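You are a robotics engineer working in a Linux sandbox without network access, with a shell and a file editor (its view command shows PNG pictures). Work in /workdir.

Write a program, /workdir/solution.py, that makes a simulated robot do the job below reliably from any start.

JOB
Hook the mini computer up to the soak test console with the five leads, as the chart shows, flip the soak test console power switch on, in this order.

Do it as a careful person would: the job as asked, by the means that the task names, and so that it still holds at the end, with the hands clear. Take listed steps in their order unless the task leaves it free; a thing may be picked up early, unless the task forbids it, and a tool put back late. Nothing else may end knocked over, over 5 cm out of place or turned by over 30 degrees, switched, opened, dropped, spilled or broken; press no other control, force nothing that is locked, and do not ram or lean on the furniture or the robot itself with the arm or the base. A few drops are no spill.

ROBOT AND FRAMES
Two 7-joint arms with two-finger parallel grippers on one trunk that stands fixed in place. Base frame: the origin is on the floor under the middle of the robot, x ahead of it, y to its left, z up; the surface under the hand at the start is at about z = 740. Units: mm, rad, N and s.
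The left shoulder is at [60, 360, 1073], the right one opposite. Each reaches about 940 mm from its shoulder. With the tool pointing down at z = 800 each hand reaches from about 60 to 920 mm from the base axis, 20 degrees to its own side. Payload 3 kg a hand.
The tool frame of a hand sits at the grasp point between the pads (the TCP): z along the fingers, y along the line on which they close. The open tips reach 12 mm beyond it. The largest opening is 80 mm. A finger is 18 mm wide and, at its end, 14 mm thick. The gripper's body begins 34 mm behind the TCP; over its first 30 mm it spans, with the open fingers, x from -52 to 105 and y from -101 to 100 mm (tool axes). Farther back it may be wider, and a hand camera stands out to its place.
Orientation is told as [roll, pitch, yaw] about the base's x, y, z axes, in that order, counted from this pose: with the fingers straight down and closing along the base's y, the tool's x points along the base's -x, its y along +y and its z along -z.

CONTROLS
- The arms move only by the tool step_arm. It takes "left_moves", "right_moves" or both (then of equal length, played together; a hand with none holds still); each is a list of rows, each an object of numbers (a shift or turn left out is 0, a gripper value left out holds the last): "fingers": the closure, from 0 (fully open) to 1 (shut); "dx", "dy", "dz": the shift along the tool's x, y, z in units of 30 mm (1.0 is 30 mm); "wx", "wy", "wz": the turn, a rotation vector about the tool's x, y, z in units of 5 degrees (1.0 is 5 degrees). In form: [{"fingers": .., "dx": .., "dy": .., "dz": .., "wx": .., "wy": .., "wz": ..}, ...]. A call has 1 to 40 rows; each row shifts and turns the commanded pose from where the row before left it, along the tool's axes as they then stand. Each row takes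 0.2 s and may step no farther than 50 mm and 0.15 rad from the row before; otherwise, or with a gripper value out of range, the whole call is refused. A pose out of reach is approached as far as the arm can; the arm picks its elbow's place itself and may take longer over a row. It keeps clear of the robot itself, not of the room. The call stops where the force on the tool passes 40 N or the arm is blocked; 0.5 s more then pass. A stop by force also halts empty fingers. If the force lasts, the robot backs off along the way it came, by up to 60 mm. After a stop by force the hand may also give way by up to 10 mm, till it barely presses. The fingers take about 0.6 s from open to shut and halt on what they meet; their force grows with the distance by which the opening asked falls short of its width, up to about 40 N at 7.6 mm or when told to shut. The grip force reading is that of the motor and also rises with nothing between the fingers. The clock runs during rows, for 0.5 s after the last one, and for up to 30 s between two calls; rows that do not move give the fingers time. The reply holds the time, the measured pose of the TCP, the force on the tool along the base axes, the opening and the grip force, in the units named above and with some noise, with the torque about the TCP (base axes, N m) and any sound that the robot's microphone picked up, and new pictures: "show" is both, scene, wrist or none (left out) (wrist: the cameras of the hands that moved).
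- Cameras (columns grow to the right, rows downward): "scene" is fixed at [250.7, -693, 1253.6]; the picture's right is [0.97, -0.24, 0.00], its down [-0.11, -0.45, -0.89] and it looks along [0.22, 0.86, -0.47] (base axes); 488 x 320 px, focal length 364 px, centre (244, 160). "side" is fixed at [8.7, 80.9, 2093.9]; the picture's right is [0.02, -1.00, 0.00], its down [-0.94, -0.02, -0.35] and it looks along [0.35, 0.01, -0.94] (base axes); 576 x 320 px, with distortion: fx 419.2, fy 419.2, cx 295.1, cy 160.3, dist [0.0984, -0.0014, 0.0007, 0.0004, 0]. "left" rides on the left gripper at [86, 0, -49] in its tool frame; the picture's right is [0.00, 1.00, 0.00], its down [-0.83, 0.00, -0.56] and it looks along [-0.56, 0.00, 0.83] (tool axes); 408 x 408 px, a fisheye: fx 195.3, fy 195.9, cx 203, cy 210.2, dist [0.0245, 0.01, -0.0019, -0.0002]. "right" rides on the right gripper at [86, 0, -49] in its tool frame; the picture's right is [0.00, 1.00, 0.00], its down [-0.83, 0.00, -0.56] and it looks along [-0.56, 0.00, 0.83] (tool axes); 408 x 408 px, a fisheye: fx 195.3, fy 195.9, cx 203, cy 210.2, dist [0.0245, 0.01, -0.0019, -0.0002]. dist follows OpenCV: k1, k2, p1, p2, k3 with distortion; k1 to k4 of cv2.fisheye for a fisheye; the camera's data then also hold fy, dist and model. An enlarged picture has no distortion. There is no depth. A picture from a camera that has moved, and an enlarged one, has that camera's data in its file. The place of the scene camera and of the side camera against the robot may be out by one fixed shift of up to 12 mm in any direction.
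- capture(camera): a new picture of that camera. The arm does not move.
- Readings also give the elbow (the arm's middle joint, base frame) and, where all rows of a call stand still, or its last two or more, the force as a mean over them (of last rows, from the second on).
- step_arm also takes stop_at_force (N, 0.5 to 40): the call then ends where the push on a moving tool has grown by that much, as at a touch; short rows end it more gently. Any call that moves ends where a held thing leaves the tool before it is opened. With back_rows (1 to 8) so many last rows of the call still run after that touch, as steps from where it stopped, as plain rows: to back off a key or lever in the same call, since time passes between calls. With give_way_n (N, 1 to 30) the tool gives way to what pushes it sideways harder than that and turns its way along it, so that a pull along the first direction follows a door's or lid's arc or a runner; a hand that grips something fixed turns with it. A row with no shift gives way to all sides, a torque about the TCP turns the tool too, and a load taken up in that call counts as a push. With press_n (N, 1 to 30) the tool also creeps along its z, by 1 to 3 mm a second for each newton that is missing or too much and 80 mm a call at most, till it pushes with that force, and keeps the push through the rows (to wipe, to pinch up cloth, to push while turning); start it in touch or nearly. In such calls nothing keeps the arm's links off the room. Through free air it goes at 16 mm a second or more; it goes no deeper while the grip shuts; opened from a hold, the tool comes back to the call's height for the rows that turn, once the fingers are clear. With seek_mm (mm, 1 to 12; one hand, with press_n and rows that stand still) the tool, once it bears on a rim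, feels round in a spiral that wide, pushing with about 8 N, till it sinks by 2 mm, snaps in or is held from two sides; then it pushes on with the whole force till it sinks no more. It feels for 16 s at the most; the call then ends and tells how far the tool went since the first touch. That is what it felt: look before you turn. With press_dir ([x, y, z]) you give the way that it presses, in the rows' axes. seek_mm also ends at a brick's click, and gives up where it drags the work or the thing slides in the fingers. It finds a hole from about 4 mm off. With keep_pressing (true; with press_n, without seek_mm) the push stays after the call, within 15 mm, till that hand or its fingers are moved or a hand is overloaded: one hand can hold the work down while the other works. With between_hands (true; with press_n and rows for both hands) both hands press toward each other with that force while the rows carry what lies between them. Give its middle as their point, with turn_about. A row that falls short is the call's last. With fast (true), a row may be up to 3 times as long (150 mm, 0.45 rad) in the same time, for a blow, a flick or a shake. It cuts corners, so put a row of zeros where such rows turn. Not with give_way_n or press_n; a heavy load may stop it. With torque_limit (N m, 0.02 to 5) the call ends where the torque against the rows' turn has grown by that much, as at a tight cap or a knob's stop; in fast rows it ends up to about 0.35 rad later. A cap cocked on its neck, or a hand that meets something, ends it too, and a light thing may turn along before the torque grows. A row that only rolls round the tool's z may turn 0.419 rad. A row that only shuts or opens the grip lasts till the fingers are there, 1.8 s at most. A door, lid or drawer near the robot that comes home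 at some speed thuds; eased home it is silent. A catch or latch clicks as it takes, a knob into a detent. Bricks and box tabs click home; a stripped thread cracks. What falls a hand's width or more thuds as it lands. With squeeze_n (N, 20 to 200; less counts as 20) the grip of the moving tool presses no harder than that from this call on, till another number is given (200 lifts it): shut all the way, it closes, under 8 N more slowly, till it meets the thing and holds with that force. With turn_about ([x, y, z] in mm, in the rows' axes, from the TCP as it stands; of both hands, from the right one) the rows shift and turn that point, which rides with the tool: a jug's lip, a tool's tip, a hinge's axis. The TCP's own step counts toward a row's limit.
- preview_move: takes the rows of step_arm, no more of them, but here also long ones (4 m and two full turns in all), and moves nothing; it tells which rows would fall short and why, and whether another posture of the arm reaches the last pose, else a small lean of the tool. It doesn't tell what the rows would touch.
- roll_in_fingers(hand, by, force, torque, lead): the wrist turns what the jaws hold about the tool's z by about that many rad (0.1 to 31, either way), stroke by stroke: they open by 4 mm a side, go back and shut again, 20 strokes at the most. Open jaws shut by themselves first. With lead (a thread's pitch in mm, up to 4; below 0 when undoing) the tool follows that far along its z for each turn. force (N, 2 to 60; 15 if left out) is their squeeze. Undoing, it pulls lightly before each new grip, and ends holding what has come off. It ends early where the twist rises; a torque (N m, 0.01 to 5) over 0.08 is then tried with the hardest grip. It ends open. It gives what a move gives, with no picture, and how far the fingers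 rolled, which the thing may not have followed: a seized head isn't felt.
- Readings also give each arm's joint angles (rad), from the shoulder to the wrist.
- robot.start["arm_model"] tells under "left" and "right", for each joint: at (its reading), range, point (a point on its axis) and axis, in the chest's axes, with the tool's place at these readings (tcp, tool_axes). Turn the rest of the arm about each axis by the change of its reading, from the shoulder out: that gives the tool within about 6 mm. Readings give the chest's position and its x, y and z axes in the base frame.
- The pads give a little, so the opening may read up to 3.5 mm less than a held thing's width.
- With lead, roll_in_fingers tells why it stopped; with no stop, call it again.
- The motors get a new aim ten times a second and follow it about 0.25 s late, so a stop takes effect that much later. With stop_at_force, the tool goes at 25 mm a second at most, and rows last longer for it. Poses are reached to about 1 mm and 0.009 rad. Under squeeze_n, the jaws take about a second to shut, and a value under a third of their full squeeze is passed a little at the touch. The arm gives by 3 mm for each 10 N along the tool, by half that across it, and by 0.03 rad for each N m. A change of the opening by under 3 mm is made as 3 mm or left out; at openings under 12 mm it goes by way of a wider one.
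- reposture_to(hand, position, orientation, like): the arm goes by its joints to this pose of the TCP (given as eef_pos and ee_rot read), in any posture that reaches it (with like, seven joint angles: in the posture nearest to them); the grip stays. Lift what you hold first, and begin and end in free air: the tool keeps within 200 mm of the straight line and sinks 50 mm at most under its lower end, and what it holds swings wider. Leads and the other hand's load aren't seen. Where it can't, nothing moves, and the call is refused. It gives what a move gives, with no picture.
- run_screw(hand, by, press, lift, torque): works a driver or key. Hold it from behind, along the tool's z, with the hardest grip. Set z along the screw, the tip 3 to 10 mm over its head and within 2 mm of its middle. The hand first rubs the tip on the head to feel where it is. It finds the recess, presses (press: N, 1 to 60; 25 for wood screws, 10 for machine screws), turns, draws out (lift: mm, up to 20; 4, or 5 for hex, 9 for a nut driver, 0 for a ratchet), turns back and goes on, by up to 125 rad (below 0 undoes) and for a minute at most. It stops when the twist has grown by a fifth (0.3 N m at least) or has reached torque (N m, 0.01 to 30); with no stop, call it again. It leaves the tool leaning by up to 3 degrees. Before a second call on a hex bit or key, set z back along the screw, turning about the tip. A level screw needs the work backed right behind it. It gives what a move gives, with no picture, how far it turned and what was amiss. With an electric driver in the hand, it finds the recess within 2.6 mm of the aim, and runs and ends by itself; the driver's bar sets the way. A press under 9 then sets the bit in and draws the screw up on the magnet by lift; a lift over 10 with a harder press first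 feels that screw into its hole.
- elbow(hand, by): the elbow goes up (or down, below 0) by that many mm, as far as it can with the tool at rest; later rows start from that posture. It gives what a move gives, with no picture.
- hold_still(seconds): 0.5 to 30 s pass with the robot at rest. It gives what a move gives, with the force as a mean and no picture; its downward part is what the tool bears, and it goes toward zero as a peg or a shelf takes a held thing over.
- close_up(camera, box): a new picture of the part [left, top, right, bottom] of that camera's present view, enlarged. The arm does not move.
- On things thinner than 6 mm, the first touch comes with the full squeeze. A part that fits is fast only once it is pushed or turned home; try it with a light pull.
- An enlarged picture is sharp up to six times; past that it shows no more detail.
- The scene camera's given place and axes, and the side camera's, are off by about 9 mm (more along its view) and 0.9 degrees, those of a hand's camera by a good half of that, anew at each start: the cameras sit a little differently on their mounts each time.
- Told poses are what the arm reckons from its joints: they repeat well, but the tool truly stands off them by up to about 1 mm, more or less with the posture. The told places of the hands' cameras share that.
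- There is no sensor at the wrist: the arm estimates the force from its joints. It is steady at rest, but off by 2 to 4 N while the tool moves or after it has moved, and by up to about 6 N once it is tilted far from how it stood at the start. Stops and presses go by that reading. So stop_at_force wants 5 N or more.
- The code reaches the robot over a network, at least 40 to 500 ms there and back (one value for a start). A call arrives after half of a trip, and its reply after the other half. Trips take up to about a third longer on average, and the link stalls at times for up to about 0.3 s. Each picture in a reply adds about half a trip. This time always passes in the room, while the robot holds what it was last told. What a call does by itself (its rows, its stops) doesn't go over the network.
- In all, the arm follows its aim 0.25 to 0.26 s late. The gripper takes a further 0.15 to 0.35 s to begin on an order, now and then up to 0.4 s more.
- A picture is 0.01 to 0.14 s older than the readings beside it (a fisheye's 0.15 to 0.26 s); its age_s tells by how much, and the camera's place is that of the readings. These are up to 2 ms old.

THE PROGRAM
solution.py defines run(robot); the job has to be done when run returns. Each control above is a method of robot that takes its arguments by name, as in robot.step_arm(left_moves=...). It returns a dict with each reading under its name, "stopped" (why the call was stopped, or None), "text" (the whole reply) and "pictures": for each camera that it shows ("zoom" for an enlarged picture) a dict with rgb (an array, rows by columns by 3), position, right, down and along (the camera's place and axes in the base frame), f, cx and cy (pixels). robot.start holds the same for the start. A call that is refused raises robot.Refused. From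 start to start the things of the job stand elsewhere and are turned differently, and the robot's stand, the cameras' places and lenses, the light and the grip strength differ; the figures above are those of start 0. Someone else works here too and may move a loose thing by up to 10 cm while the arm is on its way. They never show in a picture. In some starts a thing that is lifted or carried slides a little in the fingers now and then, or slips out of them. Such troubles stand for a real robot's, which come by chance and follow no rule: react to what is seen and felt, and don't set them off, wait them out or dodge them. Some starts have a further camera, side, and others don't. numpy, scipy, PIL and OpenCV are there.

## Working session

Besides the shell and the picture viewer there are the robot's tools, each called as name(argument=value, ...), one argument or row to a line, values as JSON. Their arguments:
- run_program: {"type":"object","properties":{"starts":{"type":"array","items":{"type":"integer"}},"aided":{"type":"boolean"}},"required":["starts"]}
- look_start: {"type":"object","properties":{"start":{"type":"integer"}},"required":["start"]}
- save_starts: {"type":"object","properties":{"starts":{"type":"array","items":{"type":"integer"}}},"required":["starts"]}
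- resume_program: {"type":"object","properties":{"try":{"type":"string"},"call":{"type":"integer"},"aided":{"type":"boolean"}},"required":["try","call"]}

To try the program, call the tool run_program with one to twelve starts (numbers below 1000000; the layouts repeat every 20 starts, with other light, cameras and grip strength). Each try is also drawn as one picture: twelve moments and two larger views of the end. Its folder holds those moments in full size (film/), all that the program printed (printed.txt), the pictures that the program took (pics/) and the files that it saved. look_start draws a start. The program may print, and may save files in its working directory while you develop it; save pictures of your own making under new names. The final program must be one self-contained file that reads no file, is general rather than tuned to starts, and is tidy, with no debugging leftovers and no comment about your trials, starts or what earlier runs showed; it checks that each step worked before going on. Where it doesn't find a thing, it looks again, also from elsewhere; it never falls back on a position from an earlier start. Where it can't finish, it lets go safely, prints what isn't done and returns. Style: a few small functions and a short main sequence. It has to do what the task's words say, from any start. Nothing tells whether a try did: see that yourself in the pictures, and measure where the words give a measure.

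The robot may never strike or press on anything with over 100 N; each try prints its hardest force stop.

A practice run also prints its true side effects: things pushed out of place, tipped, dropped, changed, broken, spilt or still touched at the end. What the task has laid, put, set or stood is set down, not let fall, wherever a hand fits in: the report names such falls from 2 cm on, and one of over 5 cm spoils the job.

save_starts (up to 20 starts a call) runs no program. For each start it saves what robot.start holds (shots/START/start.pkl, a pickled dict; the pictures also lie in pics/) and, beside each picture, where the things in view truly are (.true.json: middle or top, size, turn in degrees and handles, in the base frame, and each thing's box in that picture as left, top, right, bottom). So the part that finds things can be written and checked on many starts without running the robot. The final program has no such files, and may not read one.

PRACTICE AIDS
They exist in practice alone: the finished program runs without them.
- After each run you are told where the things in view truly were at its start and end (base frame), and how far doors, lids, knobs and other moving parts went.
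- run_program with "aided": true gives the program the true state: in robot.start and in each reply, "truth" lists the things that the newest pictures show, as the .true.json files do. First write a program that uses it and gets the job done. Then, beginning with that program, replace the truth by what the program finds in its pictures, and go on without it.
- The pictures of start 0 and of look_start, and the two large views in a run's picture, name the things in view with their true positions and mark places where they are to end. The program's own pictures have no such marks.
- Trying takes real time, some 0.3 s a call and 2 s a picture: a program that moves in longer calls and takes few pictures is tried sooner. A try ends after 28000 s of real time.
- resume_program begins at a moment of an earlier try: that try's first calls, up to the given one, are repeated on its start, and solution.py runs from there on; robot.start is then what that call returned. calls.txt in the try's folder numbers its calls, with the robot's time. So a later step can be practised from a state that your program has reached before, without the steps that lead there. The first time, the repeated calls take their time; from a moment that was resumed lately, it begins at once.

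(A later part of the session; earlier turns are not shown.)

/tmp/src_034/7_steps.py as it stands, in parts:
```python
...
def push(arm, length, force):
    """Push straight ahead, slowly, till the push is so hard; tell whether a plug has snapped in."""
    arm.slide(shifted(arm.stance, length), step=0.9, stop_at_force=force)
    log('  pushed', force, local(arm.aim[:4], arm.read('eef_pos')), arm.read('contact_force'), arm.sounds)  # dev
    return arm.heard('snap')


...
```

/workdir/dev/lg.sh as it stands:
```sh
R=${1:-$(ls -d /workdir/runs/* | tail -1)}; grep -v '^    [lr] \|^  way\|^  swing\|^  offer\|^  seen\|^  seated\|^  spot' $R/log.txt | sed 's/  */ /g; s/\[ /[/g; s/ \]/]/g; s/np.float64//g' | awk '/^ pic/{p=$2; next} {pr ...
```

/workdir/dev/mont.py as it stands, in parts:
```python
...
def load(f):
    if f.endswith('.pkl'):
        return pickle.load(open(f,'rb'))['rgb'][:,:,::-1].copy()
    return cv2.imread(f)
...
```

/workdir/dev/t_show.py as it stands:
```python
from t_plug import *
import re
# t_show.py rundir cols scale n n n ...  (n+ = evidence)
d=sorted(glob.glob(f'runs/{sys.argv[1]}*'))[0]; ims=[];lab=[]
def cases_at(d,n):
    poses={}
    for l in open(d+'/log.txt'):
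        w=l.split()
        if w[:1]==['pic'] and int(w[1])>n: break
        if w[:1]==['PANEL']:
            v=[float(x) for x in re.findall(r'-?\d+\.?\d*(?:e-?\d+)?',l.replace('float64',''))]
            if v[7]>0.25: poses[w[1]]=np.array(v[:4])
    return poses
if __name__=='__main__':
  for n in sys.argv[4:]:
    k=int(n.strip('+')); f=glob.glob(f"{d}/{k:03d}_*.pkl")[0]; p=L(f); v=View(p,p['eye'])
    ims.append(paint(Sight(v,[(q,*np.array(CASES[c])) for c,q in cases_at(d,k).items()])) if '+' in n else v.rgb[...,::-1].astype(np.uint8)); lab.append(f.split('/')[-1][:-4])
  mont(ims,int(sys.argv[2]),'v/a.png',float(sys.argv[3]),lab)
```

View /workdir/v/a.png

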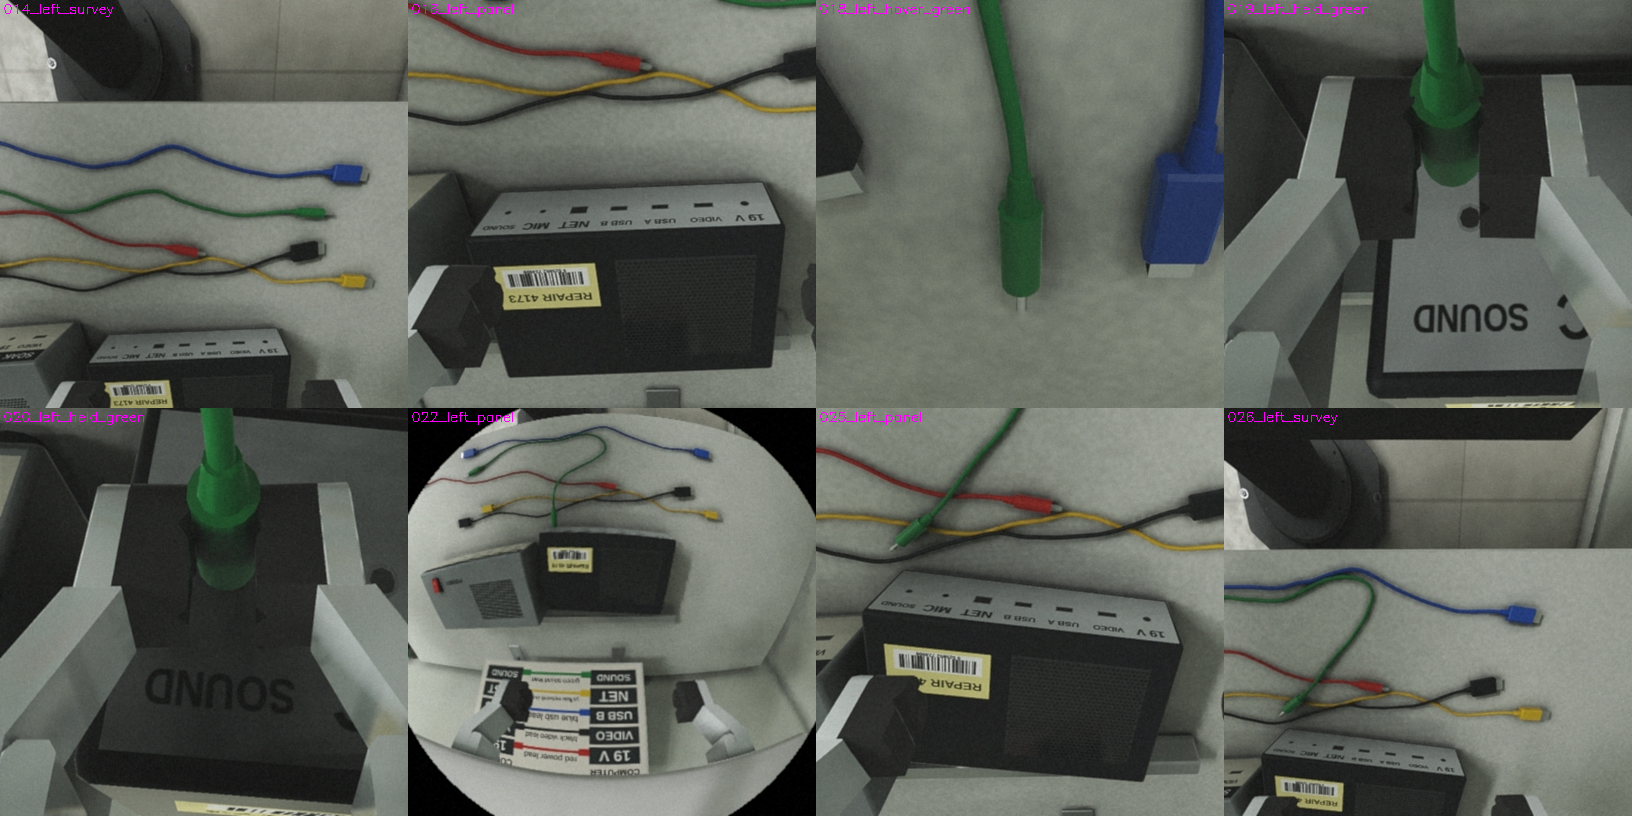

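```bash
cd /workdir
python dev/sm.py 034_start115 0 | cut -c400-; bash dev/lg.sh runs/034_start115 110 | awk -F: '$1>=246 && $1<=249' | grep "socket\|pushed\|SEEK\|held"; python - <<'E'
import pickle,glob
f=glob.glob('/workdir/runs/034_start115/248_*')[0]; p=pickle.load(open(f,'rb')); print(f,[t for t in p['truth'] if 'blue usb plug' in t['name']][:1])
E
python dev/t_show.py 034_start115 4 1 247 248 249 ; cp v/a.png v/b.png; bash dev/lg.sh runs/034_start110 110 | awk -F: '$1>=62 && $1<=72' | grep -v "empty\|fit z\|PANEL" | head; python dev/t_show.py 034_start110 4 1 45 58 62 66; python -c "
import cv2,numpy as np
a=cv2.imread('v/a.png');b=cv2.imread('v/b.png');cv2.imwrite('v/a.png',np.vstack([cv2.copyMakeBorder(b,0,0,0,a.shape[1]-b.shape[1],0),a]))"
```

```text
blu Pblu ~ ! Mgre Sblu Mblu Pblu ~ ! Sblu Pblu ~ ! Sblu Mblu Pblu ~ ! Sblu Pblu ~ ! Sblu Mblu Pblu ~ ! Sblu Pblu ~ ! Sblu Mblu Pblu ~ ! Sblu Pblu ~ ! Sblu Mblu Pblu ~ ! Sblu Pblu ~ ! Sblu Mblu Pblu ~ Pgre sw sw END 4277.5
247: held blue Grip(back=20.5, height=1.5, tilt=0.21, skew=0) 0.0 -0.7
248: socket [0.96 1.03 0.] 0.91373634 in hand [-0.98 0.4 4. 0.01]
248: pushed 22 [-8.99 1.89 -0.21] [-1.6 0.3 0.4] []
248: pushed 34 [-7.39 1.4 2.29] [-1.9 -0.1 5.6] []
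248: SEEK [2.99 1.08 3.89] right tool went since the first touch: [1.1, 0.3, 2.1] chest position: [-0.2, -0.0,
248: pushed 34 [-5.9 2.61 4.39] [-7.3 1. 1.8] []
249: socket [3.1 1.1 0.] 0.90792006 in hand [0.02 0.14 4. -0.01]
/workdir/runs/034_start115/248_right_held_blue.pkl [{'name': 'blue usb plug', 'centre': [583.0, 257.0, 782.0], 'size': [17.0, 10.0, 49.0], 'yaw': -89.0, 'tilt': 91, 'foot_top_z': [776.0, 787.0]}]
63: covered red [0.12]
63:STEP plug_in red console 0 842.0
64: hover red [1.6 2.73 0.] 0.0 0.92 truly [-33.55 -0.29 0. -3.13]
64: held red Grip(back=20.5, height=1.5, tilt=0.21, skew=0) 0.0 0.4
65: socket [6.97 1.26 0.] 0.86563134 in hand [-33.82 -0.87 1. -3.14]
65: pushed 22 [3.44 1.63 -2.61] [-1.5 -0.1 0.6] ['heard: snap']
67:STEP rake yellow console 0 895.8
67:STEP shove yellow console 0 895.8
67:STEP rake yellow console 1 895.8
67:TROUBLE no way is found to plug the yellow lead into the console
```

View /workdir/v/a.png

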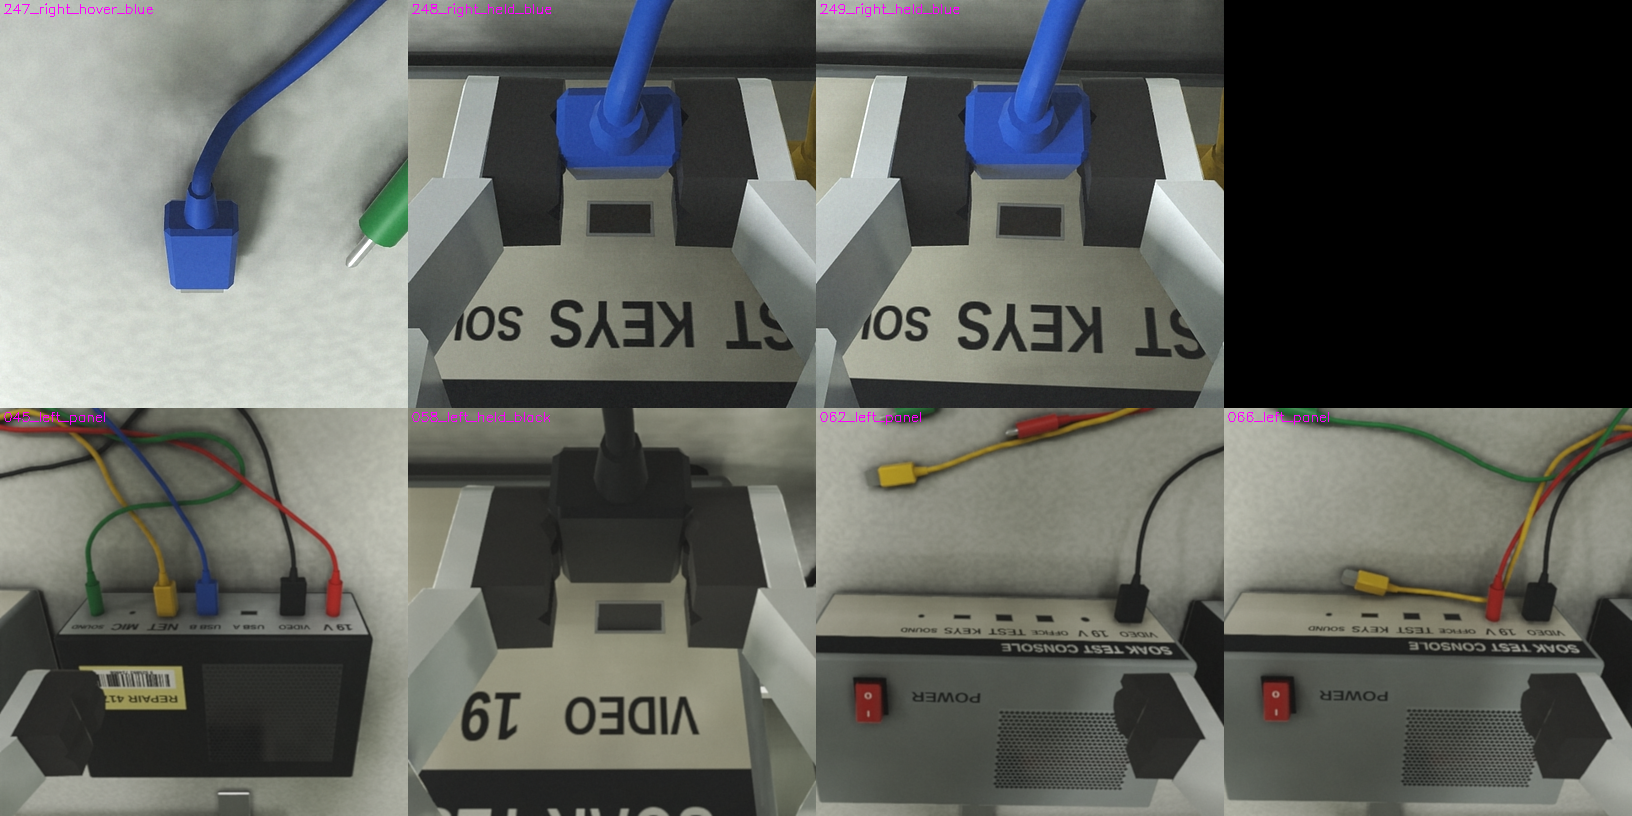

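```bash
cd /workdir && wc -l src/*.py && cat src/1_head.py src/2_arm.py
```

```text
  167 src/1_head.py
  229 src/2_arm.py
  172 src/3_see.py
   93 src/4_leads.py
  171 src/5_bench.py
  176 src/6_plan.py
  280 src/7_steps.py
   22 src/9_main.py
 1310 total
"""Hook the mini computer up to the soak test console with five leads and switch the console on.

One hand works at a time. It looks the leads over, does one step and looks again: it rakes out a plug that
lies too close to a case, moves one that is in the way, or plugs in the next one.

Lengths are in mm, in the base frame. A pose of a thing is (x, y, z, heading); that of a plug is the middle of
its body's front. A stance of a hand is (x, y, z, heading, tilt): the hand's camera looks along the heading,
and a positive tilt leans the hand back toward that camera.
"""
import pickle, sys  # dev
from collections import Counter, namedtuple
from contextlib import suppress
from itertools import product

import cv2
import numpy as np
from scipy.spatial.transform import Rotation

TABLE = 740.0
SOCKET_HEIGHT = TABLE + 42
CAMERA = np.array([86.0, 0, -49])  # in the tool frame

Plug = namedtuple('Plug', 'width height body tip round')
Socket = namedtuple('Socket', 'along width height round')
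Grip = namedtuple('Grip', 'back height tilt skew')  # behind the body's front; of the fingertips over its underside

FIRM = Grip(20.5, 1.5, 0.21, 0)  # the tilt keeps the back of the hand off the case while the plug goes in
LIGHT = Grip(17, 4.0, 0, 0)      # the fingertips pass over other cables
NARROW = 4                       # the opening with which the fingertips push things
PATIENCE = 40                    # so many setbacks are put up with

PLUGS = {
    'black': Plug(21, 11, 32, 9, False),
    'yellow': Plug(15, 13, 28, 13, False),
    'red': Plug(12, 12, 31, 9, True),
    'green': Plug(11, 11, 28, 14, True),
    'blue': Plug(17, 10, 30, 9, False),
}
SLEEVE = np.array([[-14, -3.5, -3.5], [0, 3.5, 3.5]])  # lowest and highest corner, from the back of a plug's body
# Red, green and blue of the leads, as shares of the table's.
HUES = {'yellow': (1.09, 0.93, 0.31), 'red': (0.87, 0.32, 0.31), 'green': (0.15, 0.6, 0.25), 'blue': (0.17, 0.28, 0.7)}
# The chart: each lead's socket on the computer and on the console.
CHART = {
    'red': {'computer': '19 V', 'console': '19 V'},
    'black': {'computer': 'VIDEO', 'console': 'VIDEO'},
    'blue': {'computer': 'USB B', 'console': 'KEYS'},
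    'yellow': {'computer': 'NET', 'console': 'TEST'},
    'green': {'computer': 'SOUND', 'console': 'SOUND'},
}
# The way that the loose plugs point on each side, and the order in which no cable hangs before a free socket.
SIDE = {'computer': 1, 'console': -1}
ORDER = {'computer': ('green', 'yellow', 'blue', 'black', 'red'), 'console': ('black', 'red', 'yellow', 'blue', 'green')}
GROUND = {'computer': (-196, 170), 'console': (-380, 0)}  # where they may be laid, to the left of the first socket
# Sockets by their distance to the right of the first one.
SOCKETS = {
    'computer': {
        '19 V': Socket(0, 6.9, 6.9, True), 'VIDEO': Socket(34, 15.5, 6, False),
        'USB A': Socket(70, 13.7, 6, False), 'USB B': Socket(104, 13.7, 6, False),
        'NET': Socket(137, 13.4, 9.5, False), 'MIC': Socket(167, 4.9, 4.9, True),
        'SOUND': Socket(196, 4.9, 4.9, True)},
    'console': {
        'VIDEO': Socket(0, 15.5, 6, False), '19 V': Socket(36, 6.9, 6.9, True),
        'OFFICE': Socket(70, 13.4, 9.5, False), 'TEST': Socket(104, 13.4, 9.5, False),
        'KEYS': Socket(139, 13.7, 6, False), 'SOUND': Socket(173, 4.9, 4.9, True)},
}
# Lowest and highest corner of each case, from its first socket: inward, to the left, up.
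CASES = {'computer': ([0, -220, -42], [160, 24, 32]), 'console': ([0, -265, -42], [150, 28, 51])}
SWITCH = np.array([33.0, -207, 63])  # top of the rocker, from the console's first socket


class Trouble(Exception):
    """A step did not work."""


class NoWay(Trouble):
    """A step cannot be done that way; nothing has been touched."""


def log(*words):  # dev
    with open('log.txt', 'a') as f, np.printoptions(precision=2, suppress=True, linewidth=200):  # dev
        print(*[round(float(w), 2) if isinstance(w, float) else w for w in words], file=f)  # dev


# ---------------------------------------------------------------- geometry

def place(pose, points):
    """Base coordinates of points given in the frame of a pose, or of each of many poses."""
    pose = np.asarray(pose, float)[..., None, :]
    x, y, z = np.atleast_2d(points).T
    cos, sin = np.cos(pose[..., 3]), np.sin(pose[..., 3])
    out = pose[..., :3] + np.stack([cos * x - sin * y, sin * x + cos * y, z + 0 * cos], -1)
    return out if np.ndim(points) > 1 else out[..., 0, :]


def local(pose, points):
    """Coordinates of points in the frame of a pose."""
    return (np.asarray(points) - pose[:3]) @ Rotation.from_euler('z', pose[3]).as_matrix()


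def shifted(pose, ahead=0.0, left=0.0, up=0.0):
    """A pose or stance moved along its own level axes."""
    return np.r_[place(pose, [ahead, left, up]), pose[3:]]


def tool_axes(stance):
    return Rotation.from_euler('yz', [-stance[4], stance[3]]).as_matrix() * [-1, 1, -1]


def route(stances, step=80.0, turn=0.5):
    """The stances after the first, with more between them so that no step is long."""
    out = []
    for a, b in zip(stances, stances[1:]):
        count = max(np.linalg.norm((b - a)[:3]) / step, np.linalg.norm((b - a)[3:]) / turn, 1)
        out += list(np.linspace(a, b, int(np.ceil(count)) + 1)[1:])
    return out


def lattice(*axes):
    return np.stack(np.meshgrid(*axes, indexing='ij'), -1).reshape(-1, len(axes))


def brick(low, high):
    """Points some 10 mm apart on the edges of a cuboid."""
    points = lattice(*[np.linspace(a, b, int((b - a) / 10) + 2) for a, b in zip(low, high)])
    return points[((points == low) | (points == high)).sum(1) > 1]


HAND_BODY = np.vstack([brick([-21, -101, -60], [21, 101, -34]), brick([-31, -103, -100], [31, 103, -60]),
                       brick([-52, -18, -85], [-28, 18, -47]), brick([31, -6, -100], [72, 6, -72]),
                       brick([72, -16, -85], [102, 16, -43])])


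def hand_points(stance, opening):
    """Points on the edges of a hand and its fingers."""
    finger = brick([-9, opening / 2, -34], [9, opening / 2 + 14, 12])
    return stance[:3] + np.vstack([HAND_BODY, finger, finger * [1, -1, 1]]) @ tool_axes(stance).T


def holding(colour, pose, grip):
    """Stance of a hand that holds a plug."""
    rise = grip.height - PLUGS[colour].height / 2 + 12 * np.cos(grip.tilt) + 9 * abs(np.sin(grip.tilt))
    return np.r_[place(pose, [-grip.back, 0, rise]), pose[3] + grip.skew, grip.tilt]


def gape(colour, grip):
    """The opening with which the fingers come down round a plug."""
    return (PLUGS[colour].width + 18 * abs(np.sin(grip.skew))) / np.cos(grip.skew) + 7


def poking(point, heading, tilt):
    """Stance of a hand whose fingers have their lowest edge at a point."""
    stance = np.r_[point, heading, tilt]
    stance[:3] -= tool_axes(stance) @ [9 * np.sign(tilt), 0, 12]
    return stance


def clearance(points, obstacles):
    """Least distance of points (along the last axis but one) from cuboids (pose, low, high)."""
    least = np.inf
    for pose, low, high in obstacles:
        inside = local(pose, points)
        beyond = np.maximum(low - inside, inside - high)
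        distance = np.linalg.norm(np.maximum(beyond, 0), axis=-1) + np.minimum(beyond.max(-1), 0)
        least = np.minimum(least, distance.min(-1))
    return least


# ---------------------------------------------------------------- moving an arm

class Arm:
    """One arm with its gripper and camera."""

    def __init__(self, robot, side):
        self.robot, self.side, self.reply = robot, side, robot.start
        self.sign = 1 if side == 'left' else -1
        self.model = {k: np.array(v) for k, v in robot.start['arm_model'][side].items()}
        self.chest = np.array(robot.start['chest position'])
        self.lens = robot.start['pictures'][side]
        self.eye = np.zeros(6)  # how the camera truly sits off its told place: shift and turn, in its own axes
        self.stance = self.measured()
        self.sounds, self.settled = [], False
        self.held = None  # the width that the fingers have shut on
        self.other = None
        self.parking = np.array([370, 660 * self.sign, 1105, 0.77 * self.sign, 0])

    def read(self, name):
        return np.array(self.reply[f'{self.side}_{name}'])

    def call(self, control, **arguments):
        try:
            self.reply = control(**arguments)
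        except self.robot.Refused as refusal:
            raise Trouble(f'the {self.side} arm refused a move: {refusal}') from refusal
        self.settled = False
        self.sounds += [line for line in self.reply['text'].splitlines() if line.startswith('heard')]
        log('   ', self.side[0], ('repo' if 'like' in arguments else 'hold' if 'seconds' in arguments else 'step'), self.reply['time'], self.read('eef_pos'), self.read('ee_rot'), 'F', self.read('contact_force'), 'w', self.read('grip_width'), 'q', self.read('joint angles'), (self.reply['stopped'] or '')[:110], [l for l in self.reply['text'].splitlines() if l.startswith('heard')] or '')  # dev
        return self.reply['stopped']

    def forward(self, joints):
        """For each row of joint angles: the tool's place and axes, and the joints' points and axes."""
        turn, shift, points, axes = np.tile(np.eye(3), (len(joints), 1, 1)), self.chest, [], []
        for axis, point, angle in zip(self.model['axis'], self.model['point'], (joints - self.model['at']).T):
            points.append(turn @ point + shift)
            axes.append(turn @ axis)
            turn = turn @ Rotation.from_rotvec(angle[:, None] * axis).as_matrix()
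            shift = points[-1] - turn @ point
        tool = turn @ self.model['tool_axes'].T
        return turn @ self.model['tcp'] + shift, tool, np.stack(points, 1), np.stack(axes, 1)

    def solve(self, joints, stance, rounds=12):
        """Postures near the given ones that reach a stance, and their slack (rad; below 0: not reached)."""
        low, high = self.model['range'].T
        for left in range(rounds, 0, -1):
            tcp, tool, points, axes = self.forward(joints)
            twist = Rotation.from_matrix(tool_axes(stance) @ tool.transpose(0, 2, 1)).as_rotvec()
            error = np.c_[(stance[:3] - tcp) / 300, twist]
            columns = np.concatenate([np.cross(axes, tcp[:, None] - points) / 300, axes], 2)
            jacobian = columns.transpose(0, 2, 1)
            away = 0.5 * (left > 4) * (np.exp(4 * (low - joints)) - np.exp(4 * (joints - high)))
            rest = error[..., None] - jacobian @ away[..., None]
            change = away + (columns @ np.linalg.solve(jacobian @ columns + 1e-3 * np.eye(6), rest))[..., 0]
            joints = np.clip(joints + change / np.maximum(1, 2.5 * abs(change).max(1, keepdims=True)), low, high)
        return joints, np.where(abs(error).max(1) < 3e-3, self.slack(joints), -1)

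    def slack(self, joints):
        """How far postures keep from the joints' limits, the elbow from the table and the arm from itself."""
        tcp, tool, points, axes = self.forward(joints)
        low, high = self.model['range'].T
        shoulder = points[:, :1] + np.linspace(-60, 60, 3)[:, None] * axes[:, 1:2]
        forearm = points[:, 5:6] - 85 * axes[:, 5:6] + self.sign * np.linspace(0, 120, 4)[:, None] * axes[:, 4:5]
        fold = np.linalg.norm(shoulder[:, :, None] - forearm[:, None], axis=-1).min((1, 2))
        flange = np.linalg.norm((tcp - 150 * tool[:, :, 2] - points[:, 0])[:, :2], axis=1)
        across = np.linalg.norm((self.bones(tcp, tool, points) - points[:, :1] * [1, -1, 1])[..., :2], axis=2).min(1)
        return np.min([*(joints - low).T, *(high - joints).T, (points[:, 3, 2] - TABLE - 250) / 300,
                       (fold - 130) / 150, (flange - 185) / 100, (across - 200) / 200], axis=0)

    def follow(self, joints, stances):
        """The postures along some stances from each given one, and the least slack on the way."""
        path, least = [joints], np.inf
        for stance in stances:
            joints, slack = self.solve(joints, stance)
            least = np.minimum(least, np.where(abs(joints - path[-1]).max(1) < 1.0, slack, -1))
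            path.append(joints)
        return np.stack(path[1:], 1), least

    def reposture(self, position, axes, joints):
        stopped = self.call(self.robot.reposture_to, hand=self.side, position=position.tolist(), like=joints.tolist(),
                            orientation=Rotation.from_matrix(axes * [-1, 1, -1]).as_euler('xyz').tolist())
        self.stance = self.measured()
        if stopped:
            raise Trouble(f'the {self.side} arm was stopped: {stopped}')

    def measured(self):
        _, pitch, heading = self.read('ee_rot')
        return np.r_[self.read('eef_pos'), heading, -pitch]

    def travel(self, *stances):
        """Go through stances on straight lines, keeping the joints off their limits."""
        for stance in route([self.stance, *stances]):
            path, slack = self.follow(self.read('joint angles')[None], [stance])
            if slack[0] < -0.1:
                raise Trouble(f'the {self.side} arm cannot go this way from its posture')
            self.reposture(stance[:3], tool_axes(stance), path[0, 0])
            self.stance = stance

    def postures(self, stance, *later):
        """Postures for a stance that also serve for later ones: roomy and near ones first, with their slack."""
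        now = self.read('joint angles')
        seeds = np.random.default_rng(0).uniform(*self.model['range'].T, (90, 7))
        seeds[:20] = now + 0.2 * (seeds[:20] - now)
        joints, slack = self.solve(seeds, stance, 40)
        if later:
            slack = np.minimum(slack, self.follow(joints, route([stance, *later]))[1])
        order = np.argsort(0.03 * np.linalg.norm(joints - now, axis=1) - np.minimum(slack, 0.3))
        order = order[slack[order] > 0.02]
        return joints[order], slack[order]

    @staticmethod
    def bones(tcp, tool, points):
        """For each posture, points along the arm from the shoulder to the hand."""
        knots = [points[:, 1], points[:, 3], points[:, 5], tcp - 220 * tool[:, :, 2], tcp - 60 * tool[:, :, 2]]
        return np.concatenate([np.linspace(a, b, 4, axis=1) for a, b in zip(knots, knots[1:])], 1)

    def room(self, joints, obstacles):
        """For each posture, how far the hand and the wrist keep from the obstacles and from the other arm."""
        tcp, tool, points, _ = self.forward(joints)
        hand = tcp[:, None] + np.vstack([HAND_BODY[::2], [[0, 54, 12], [0, -54, 12]]]) @ tool.transpose(0, 2, 1)
        other = self.bones(*self.other.forward(self.other.read('joint angles')[None])[:3])[0]
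        apart = np.linalg.norm(self.bones(tcp, tool, points)[:, :, None] - other, axis=-1).min((1, 2))
        return np.min([clearance(hand, obstacles), clearance(points[:, 3:], obstacles) - 100, apart - 170], axis=0)

    def ways(self, obstacles, goals, chance):
        """Clear ways by the joints to one of the goal postures, the direct ones first: the postures to pass."""
        now = self.read('joint angles')
        for attempt in range(200 * bool(len(goals))):
            goal, detour = goals[attempt % len(goals)], attempt >= len(goals)
            via = (now + goal) / 2 + detour * chance.normal(0, 0.2 + attempt / 400, 7)
            count = int(max(abs(via - now).max(), abs(goal - via).max()) / 0.7) + 1
            path = np.vstack([np.linspace(now, via, 6 * count, endpoint=False), np.linspace(via, goal, 6 * count + 1)])
            room, slack = self.room(path, obstacles), self.slack(path)
            ramp = np.arange(len(path)) - 3.0
            needed = np.minimum(np.minimum(room[0] + ramp, room[-1] + ramp[::-1]), 25)
            if (room > needed).all() and slack.min() > min(slack[0] - 0.01, 0):
                log('  way', 'attempt', attempt, 'dist', np.linalg.norm(goal - now), 'slack', slack[-1], 'room', room.min())  # dev
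                return path[6::6] if count > 1 or detour else path[-1:]
        raise Trouble(f'the {self.side} arm finds no clear way')

    def swing(self, obstacles, stance, goals):
        """Go to a stance by the joints, into one of the goal postures."""
        goals, chance = goals[:8], np.random.default_rng(0)
        log('  swing', self.side, stance, len(goals))  # dev
        for left in (3, 2, 1, 0):
            way = self.ways(obstacles, goals, chance)
            try:
                for tcp, tool, joints in zip(*self.forward(way[:-1])[:2], way) if len(way) > 1 else ():
                    self.reposture(tcp, tool, joints)
                self.reposture(stance[:3], tool_axes(stance), way[-1])
                self.stance = stance.copy()
                return
            except Trouble:
                log('  REFUSED', sys.exc_info()[1])  # dev
                if not left:
                    raise
                goals = np.roll(goals, -2, axis=0)

    def park(self, obstacles):
        """Go out of the way, with the elbow up."""
        if np.linalg.norm(self.stance - self.parking) > 5:
            upright = np.array([[self.parking[3], -0.36, 0, 2.36, 0, 1.14, 0]])
            self.swing(obstacles, self.parking, self.solve(upright, self.parking)[0])

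    def slide(self, stance, step=20.0, **options):
        """A short straight move in rows of the given length; tells why it stopped, if it did."""
        steps = [self.stance] + route([self.stance, stance], step, 0.1)
        rows = []
        for a, b in zip(steps, steps[1:]):
            shift = (b - a)[:3] @ tool_axes(a) / 30
            turn = Rotation.from_matrix(tool_axes(a).T @ tool_axes(b)).as_rotvec(degrees=True) / 5
            rows.append(dict(zip(('dx', 'dy', 'dz', 'wx', 'wy', 'wz'), np.r_[shift, turn].tolist())))
        stopped = self.call(self.robot.step_arm, **{f'{self.side}_moves': rows}, **options)
        way = stance - self.stance
        done = (self.read('eef_pos') - self.stance[:3]) @ way[:3] / max(way[:3] @ way[:3], 1e-6) if stopped else 1
        self.stance = self.stance + done * way
        return stopped

    def seek(self):
        """Feel round for a hole that lies level ahead, and press into it."""
        ahead = [np.cos(self.stance[3]), np.sin(self.stance[3]), 0] @ tool_axes(self.stance)
        self.call(self.robot.step_arm, **{f'{self.side}_moves': [{}] * 3}, press_n=25, seek_mm=5, press_dir=ahead.tolist())
        log('  SEEK', local(self.stance[:4], self.read('eef_pos')), self.reply['text'][-200:].replace('\n', ' '))  # dev
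        self.stance = self.measured()

    def heard(self, sound):
        return any(sound in line for line in self.sounds)

    def open_wide(self):
        if self.read('grip_width') < 70:
            self.grip(80)

    def grip(self, opening):
        """Set the opening, and tell the width that the fingers came to."""
        stopped = self.call(self.robot.step_arm, **{f'{self.side}_moves': [{'fingers': float(1 - opening / 80)}]})
        self.held = None if opening else self.read('grip_width')
        if stopped and not opening:
            raise Trouble('the fingers were stopped as they shut')
        return float(self.read('grip_width'))

    def look(self, points=None):
        """A picture from the hand's camera: whole, or enlarged to the part that shows the points."""
        if not self.settled:
            self.call(self.robot.hold_still, seconds=0.5)
        self.settled = True
        if points is None:
            reply = self.robot.capture(camera=self.side)
            return keep(View(reply['pictures'][self.side], self.eye), self, reply)  # dev
            return View(reply['pictures'][self.side], self.eye)
        turn = tool_axes(self.stance) @ Rotation.from_euler('y', -0.594).as_matrix()
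        whole = dict(self.lens, position=self.stance[:3] + tool_axes(self.stance) @ CAMERA,
                     right=turn[:, 1], down=-turn[:, 0], along=turn[:, 2])
        pixels = View(whole, self.eye).pixels(points)
        last = len(self.lens['rgb'])
        half = np.clip(np.ptp(pixels, axis=0).max() / 2, last / 12, last / 3.6)
        middle = np.clip((pixels.min(0) + pixels.max(0)) / 2, half, last - half)
        reply = self.robot.close_up(camera=self.side, box=[int(v) for v in np.r_[middle - half, middle + half]])
        return keep(View(reply['pictures']['zoom'], self.eye), self, reply)  # dev
        return View(reply['pictures']['zoom'], self.eye)


def keep(view, arm, reply, count=[0]):  # dev
    frame = sys._getframe(2)  # dev
    tag = {'calibrate': 'pads', 'find_panel': 'panel', 'look_closely': 'hover_{colour}', 'sight_socket': 'held_{colour}', 'rocker': 'switch'}.get(frame.f_code.co_name, frame.f_code.co_name).format(**frame.f_locals)  # dev
    count[0] += 1  # dev
    view.truth = reply.get('truth')  # dev
    pickle.dump(dict(view.picture, eye=arm.eye, stance=arm.stance, truth=view.truth, width=arm.read('grip_width'), pos=arm.read('eef_pos'), rot=arm.read('ee_rot')), open(f'{count[0]:03d}_{arm.side}_{tag}.pkl', 'wb'))  # dev
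    log('  pic', count[0], tag)  # dev
    return view  # dev
```

```bash
cd /workdir && cat src/5_bench.py
```

```text
# ---------------------------------------------------------------- the bench

class Bench:
    """The two arms, and what is known of the things on the table."""

    def __init__(self, robot):
        left, right = self.arms = Arm(robot, 'left'), Arm(robot, 'right')
        left.other, right.other = right, left
        self.arm = left       # the one at work
        self.shunned = None   # the one that has just failed
        self.setbacks = 0
        self.cases = {'computer': spot_computer(View(left.lens, left.eye))[0],
                      'console': spot_console(View(right.lens, right.eye))[0]}
        self.seated = set()   # (colour, case)
        self.sight = None     # the latest survey
        self.edge = {}        # for each case, how far before it the table is known to reach
        self.loose = {}       # the poses of the plugs that it shows, by colour
        self.grips = {}       # the light grips that they can be taken with
        self.balked = []      # (colour, grip) that failed since the last step that worked
        self.ajar = None      # the colour of a plug that sticks in its socket without being home

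    def socket(self, colour, case):
        """Pose of the socket that the chart gives to a lead."""
        return shifted(self.cases[case], left=-SOCKETS[case][CHART[colour][case]].along)

    def waiting(self, case):
        """The leads still to be plugged into a case, in their order."""
        return [colour for colour in ORDER[case] if (colour, case) not in self.seated]

    def boxes(self):
        return [(pose, *np.array(CASES[case])) for case, pose in self.cases.items()]

    def solids(self):
        """The cases, the plugs in them and the rocker."""
        plugs = [(self.socket(*plug), np.array([-42, -9, -6]), np.array([0, 9, 4])) for plug in self.seated]
        return self.boxes() + plugs + [(self.cases['console'], SWITCH - [12, 10, 12], SWITCH + [18, 10, 2])]

    def neighbours(self, colour):
        """The other loose plugs, and the sleeves behind them."""
        others = [(other, pose) for other, pose in self.loose.items() if other != colour]
        return ([(pose, *extent(other)) for other, pose in others]
                + [(shifted(pose, -PLUGS[other].body), *SLEEVE) for other, pose in others])

    def obstacles(self):
        """What a swinging arm keeps off: also the table with the leads, and the chart behind the cases."""
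        return self.solids() + [(np.zeros(4), np.full(3, -2000), np.array([2000, 2000, TABLE + 25])),
                                (self.cases['console'], np.array([200, -600, 0]), np.array([500, 700, 330]))]

    def room(self, stances, opening):
        """How far a hand keeps from the cases and the plugs in them on its way through stances."""
        way = [stances[0]] + route(stances, 15, 0.15)
        return clearance(np.vstack([hand_points(stance, opening) for stance in way]), self.solids())

    def fits(self, colour, poses, grip):
        """For each pose of a plug, whether a hand can take it there with a grip."""
        hand = place(poses, hand_points(holding(colour, np.zeros(4), grip), gape(colour, grip)))
        return (clearance(hand, self.solids()) > 3) & (clearance(hand, self.neighbours(colour)) > 0.5)

    def enlist(self, *stances):
        """Park one arm and send the other, the one that has more room for all these stances, to the first."""
        offers = []
        for arm in sorted(self.arms, key=lambda arm: arm is not self.arm):
            goals, slack = arm.postures(*stances)
            if len(goals):
                offers.append((min(slack.max(), 0.3) + 0.1 * (arm is self.arm) - (arm is self.shunned), arm, goals))
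                log('  offer', arm.side, slack.max())  # dev
                if offers[-1][0] > 0.3:
                    break
        if not offers:
            raise NoWay('neither arm reaches there')
        _, self.arm, goals = max(offers, key=lambda offer: offer[0])
        self.arm.other.park(self.obstacles())
        self.arm.swing(self.obstacles(), stances[0], goals)
        return self.arm


def extent(colour):
    """Lowest and highest corner of a plug, from its pose."""
    plug = PLUGS[colour]
    return np.array([[-plug.body, -plug.width / 2, -plug.height / 2], [plug.tip / 2, plug.width / 2, plug.height / 2]])


def calibrate(bench, arm, case):
    """Find how the hand's camera truly sits, from its view of the pads against the bare table."""
    for beyond in (145, 190, 240):
        end = CASES[case][SIDE[case] > 0][1]
        stance = np.r_[place(bench.cases[case], [-10, end + SIDE[case] * beyond, 50]), 0, -0.35]
        arm.swing(bench.obstacles(), stance, arm.postures(stance)[0])
        opening = arm.grip(36)
        view = arm.look(stance[:3] + lattice([-9, 9], [-36, 36], [-6, 12]) @ tool_axes(stance).T)
        shift, score = fit_eye(view, arm.measured(), opening)
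        log('EYE', arm.side, shift, score)  # dev
        if score > 0.3:
            arm.eye[:3] = shift
            return arm.park(bench.obstacles())
    raise Trouble(f'the {arm.side} camera does not see its fingers')


def overlook(bench, case, left=0):
    """Bring a hand, open, to where it sees a case's panel and the table before it."""
    stance = np.r_[place(bench.cases[case], [-103, left - 100 + 40 * SIDE[case], 200]), 0, -0.2]
    arm = bench.arm if np.linalg.norm((bench.arm.stance - stance) * [1, 1, 1, 500, 500]) < 25 else bench.enlist(stance)
    arm.open_wide()
    return arm


def read_panel(bench, case, view):
    """Bring a case's pose and the plugs in it up to date by a view of its panel; tell whether that shows it."""
    sight = Sight(view, [])
    filled = {colour: SOCKETS[case][CHART[colour][case]] for colour, where in bench.seated if where == case}
    free = [socket for socket in SOCKETS[case].values() if socket not in filled.values()]
    pose, score = fit_panel(view, bench.cases[case], 50, free,
                            [(socket, PLUGS[colour], sight.shows[colour]) for colour, socket in filled.items()])
    log('PANEL', case, pose, 'moved', local(bench.cases[case], pose[:3]), score, bench.arm.side)  # dev
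    if score < 0.35:
        return False
    bench.cases[case] = pose
    bench.ajar = None
    for colour, plug in PLUGS.items():
        top = place(bench.socket(colour, case), lattice([-26, -20, -14], [-3, 0, 3], [plug.height / 2]))[None]
        shows, hidden = sight.at(colour, top).mean(), sight.at('hidden', top).mean()
        log('  seated' if colour in filled else '  empty', colour, float(shows), float(hidden))  # dev
        if colour in filled and shows + hidden < 0.25:
            bench.seated.remove((colour, case))
        elif colour not in filled and shows > 0.6:
            bench.ajar = colour
    return True


def find_panel(bench, case):
    """Look at a case's panel; if it is not where it was, look for the case from higher up."""
    for ahead in (0, 40, -40):
        view = overlook(bench, case).look(place(bench.cases[case], lattice([-45, 10], [45, -240], [0])))
        if read_panel(bench, case, view):
            return
        arm = bench.enlist(np.r_[place(bench.cases[case], [ahead, -100, 320]), 0, 0])
        arm.open_wide()
        bench.cases[case] = (spot_computer if case == 'computer' else spot_console)(arm.look())[0]
    raise Trouble(f'the sockets of the {case} are not found')


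def survey(bench, case):
    """Look at a case and find the loose plugs that belong to it, from other places too if one is missing."""
    find_panel(bench, case)
    bench.loose, pose, side = {}, bench.cases[case], SIDE[case]
    scores = dict.fromkeys(bench.waiting(case), 0.25)
    for left in (0, 130 * side, -160 * side):
        missing = [colour for colour, score in scores.items() if score < 0.4]
        if not missing:
            break
        middle = left - 100 + 40 * side
        area = pose, (-265, middle - 250), (50, middle + 250)
        view = overlook(bench, case, left).look(place(pose, lattice([-250, 0], [middle - 230, middle + 230], [-40])))
        sight = Sight(view, bench.boxes())
        bench.sight = bench.sight if left else sight
        for colour in missing:
            found = sight.plugs(colour, area, 1.2 * side)
            log('  seen', colour, *[np.r_[local(pose, plug[:3])[:2], plug[3], score] for plug, score in found], truly(view, colour, found[0][0]))  # dev
            if case == 'computer':  # the lead's other end may be in view, too
                found = [(plug, score) for plug, score in found if np.sin(plug[3]) > -0.5 or local(pose, plug[:3])[1] > -200]
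                found = sorted((item for item in found if item[1] > 0.7 * found[0][1]), key=lambda item: -item[0][1])
            if found and found[0][1] > scores[colour]:
                bench.loose[colour], scores[colour] = found[0]
    bench.edge.setdefault(case, max([150] + [-local(pose, plug[:3])[0] for plug in bench.loose.values()]))


def truly(view, colour, pose):  # dev
    found = [shifted(np.r_[t['centre'], np.radians(t['yaw'] + 90)], t['size'][2] / 2 - PLUGS[colour].tip) for t in view.truth or [] if t['name'].startswith(colour) and 'plug' in t['name']]  # dev
    return min([np.r_[local(pose, t[:3]), (t[3] - pose[3] + np.pi) % (2 * np.pi) - np.pi] for t in found], key=np.linalg.norm, default=None)  # dev
```

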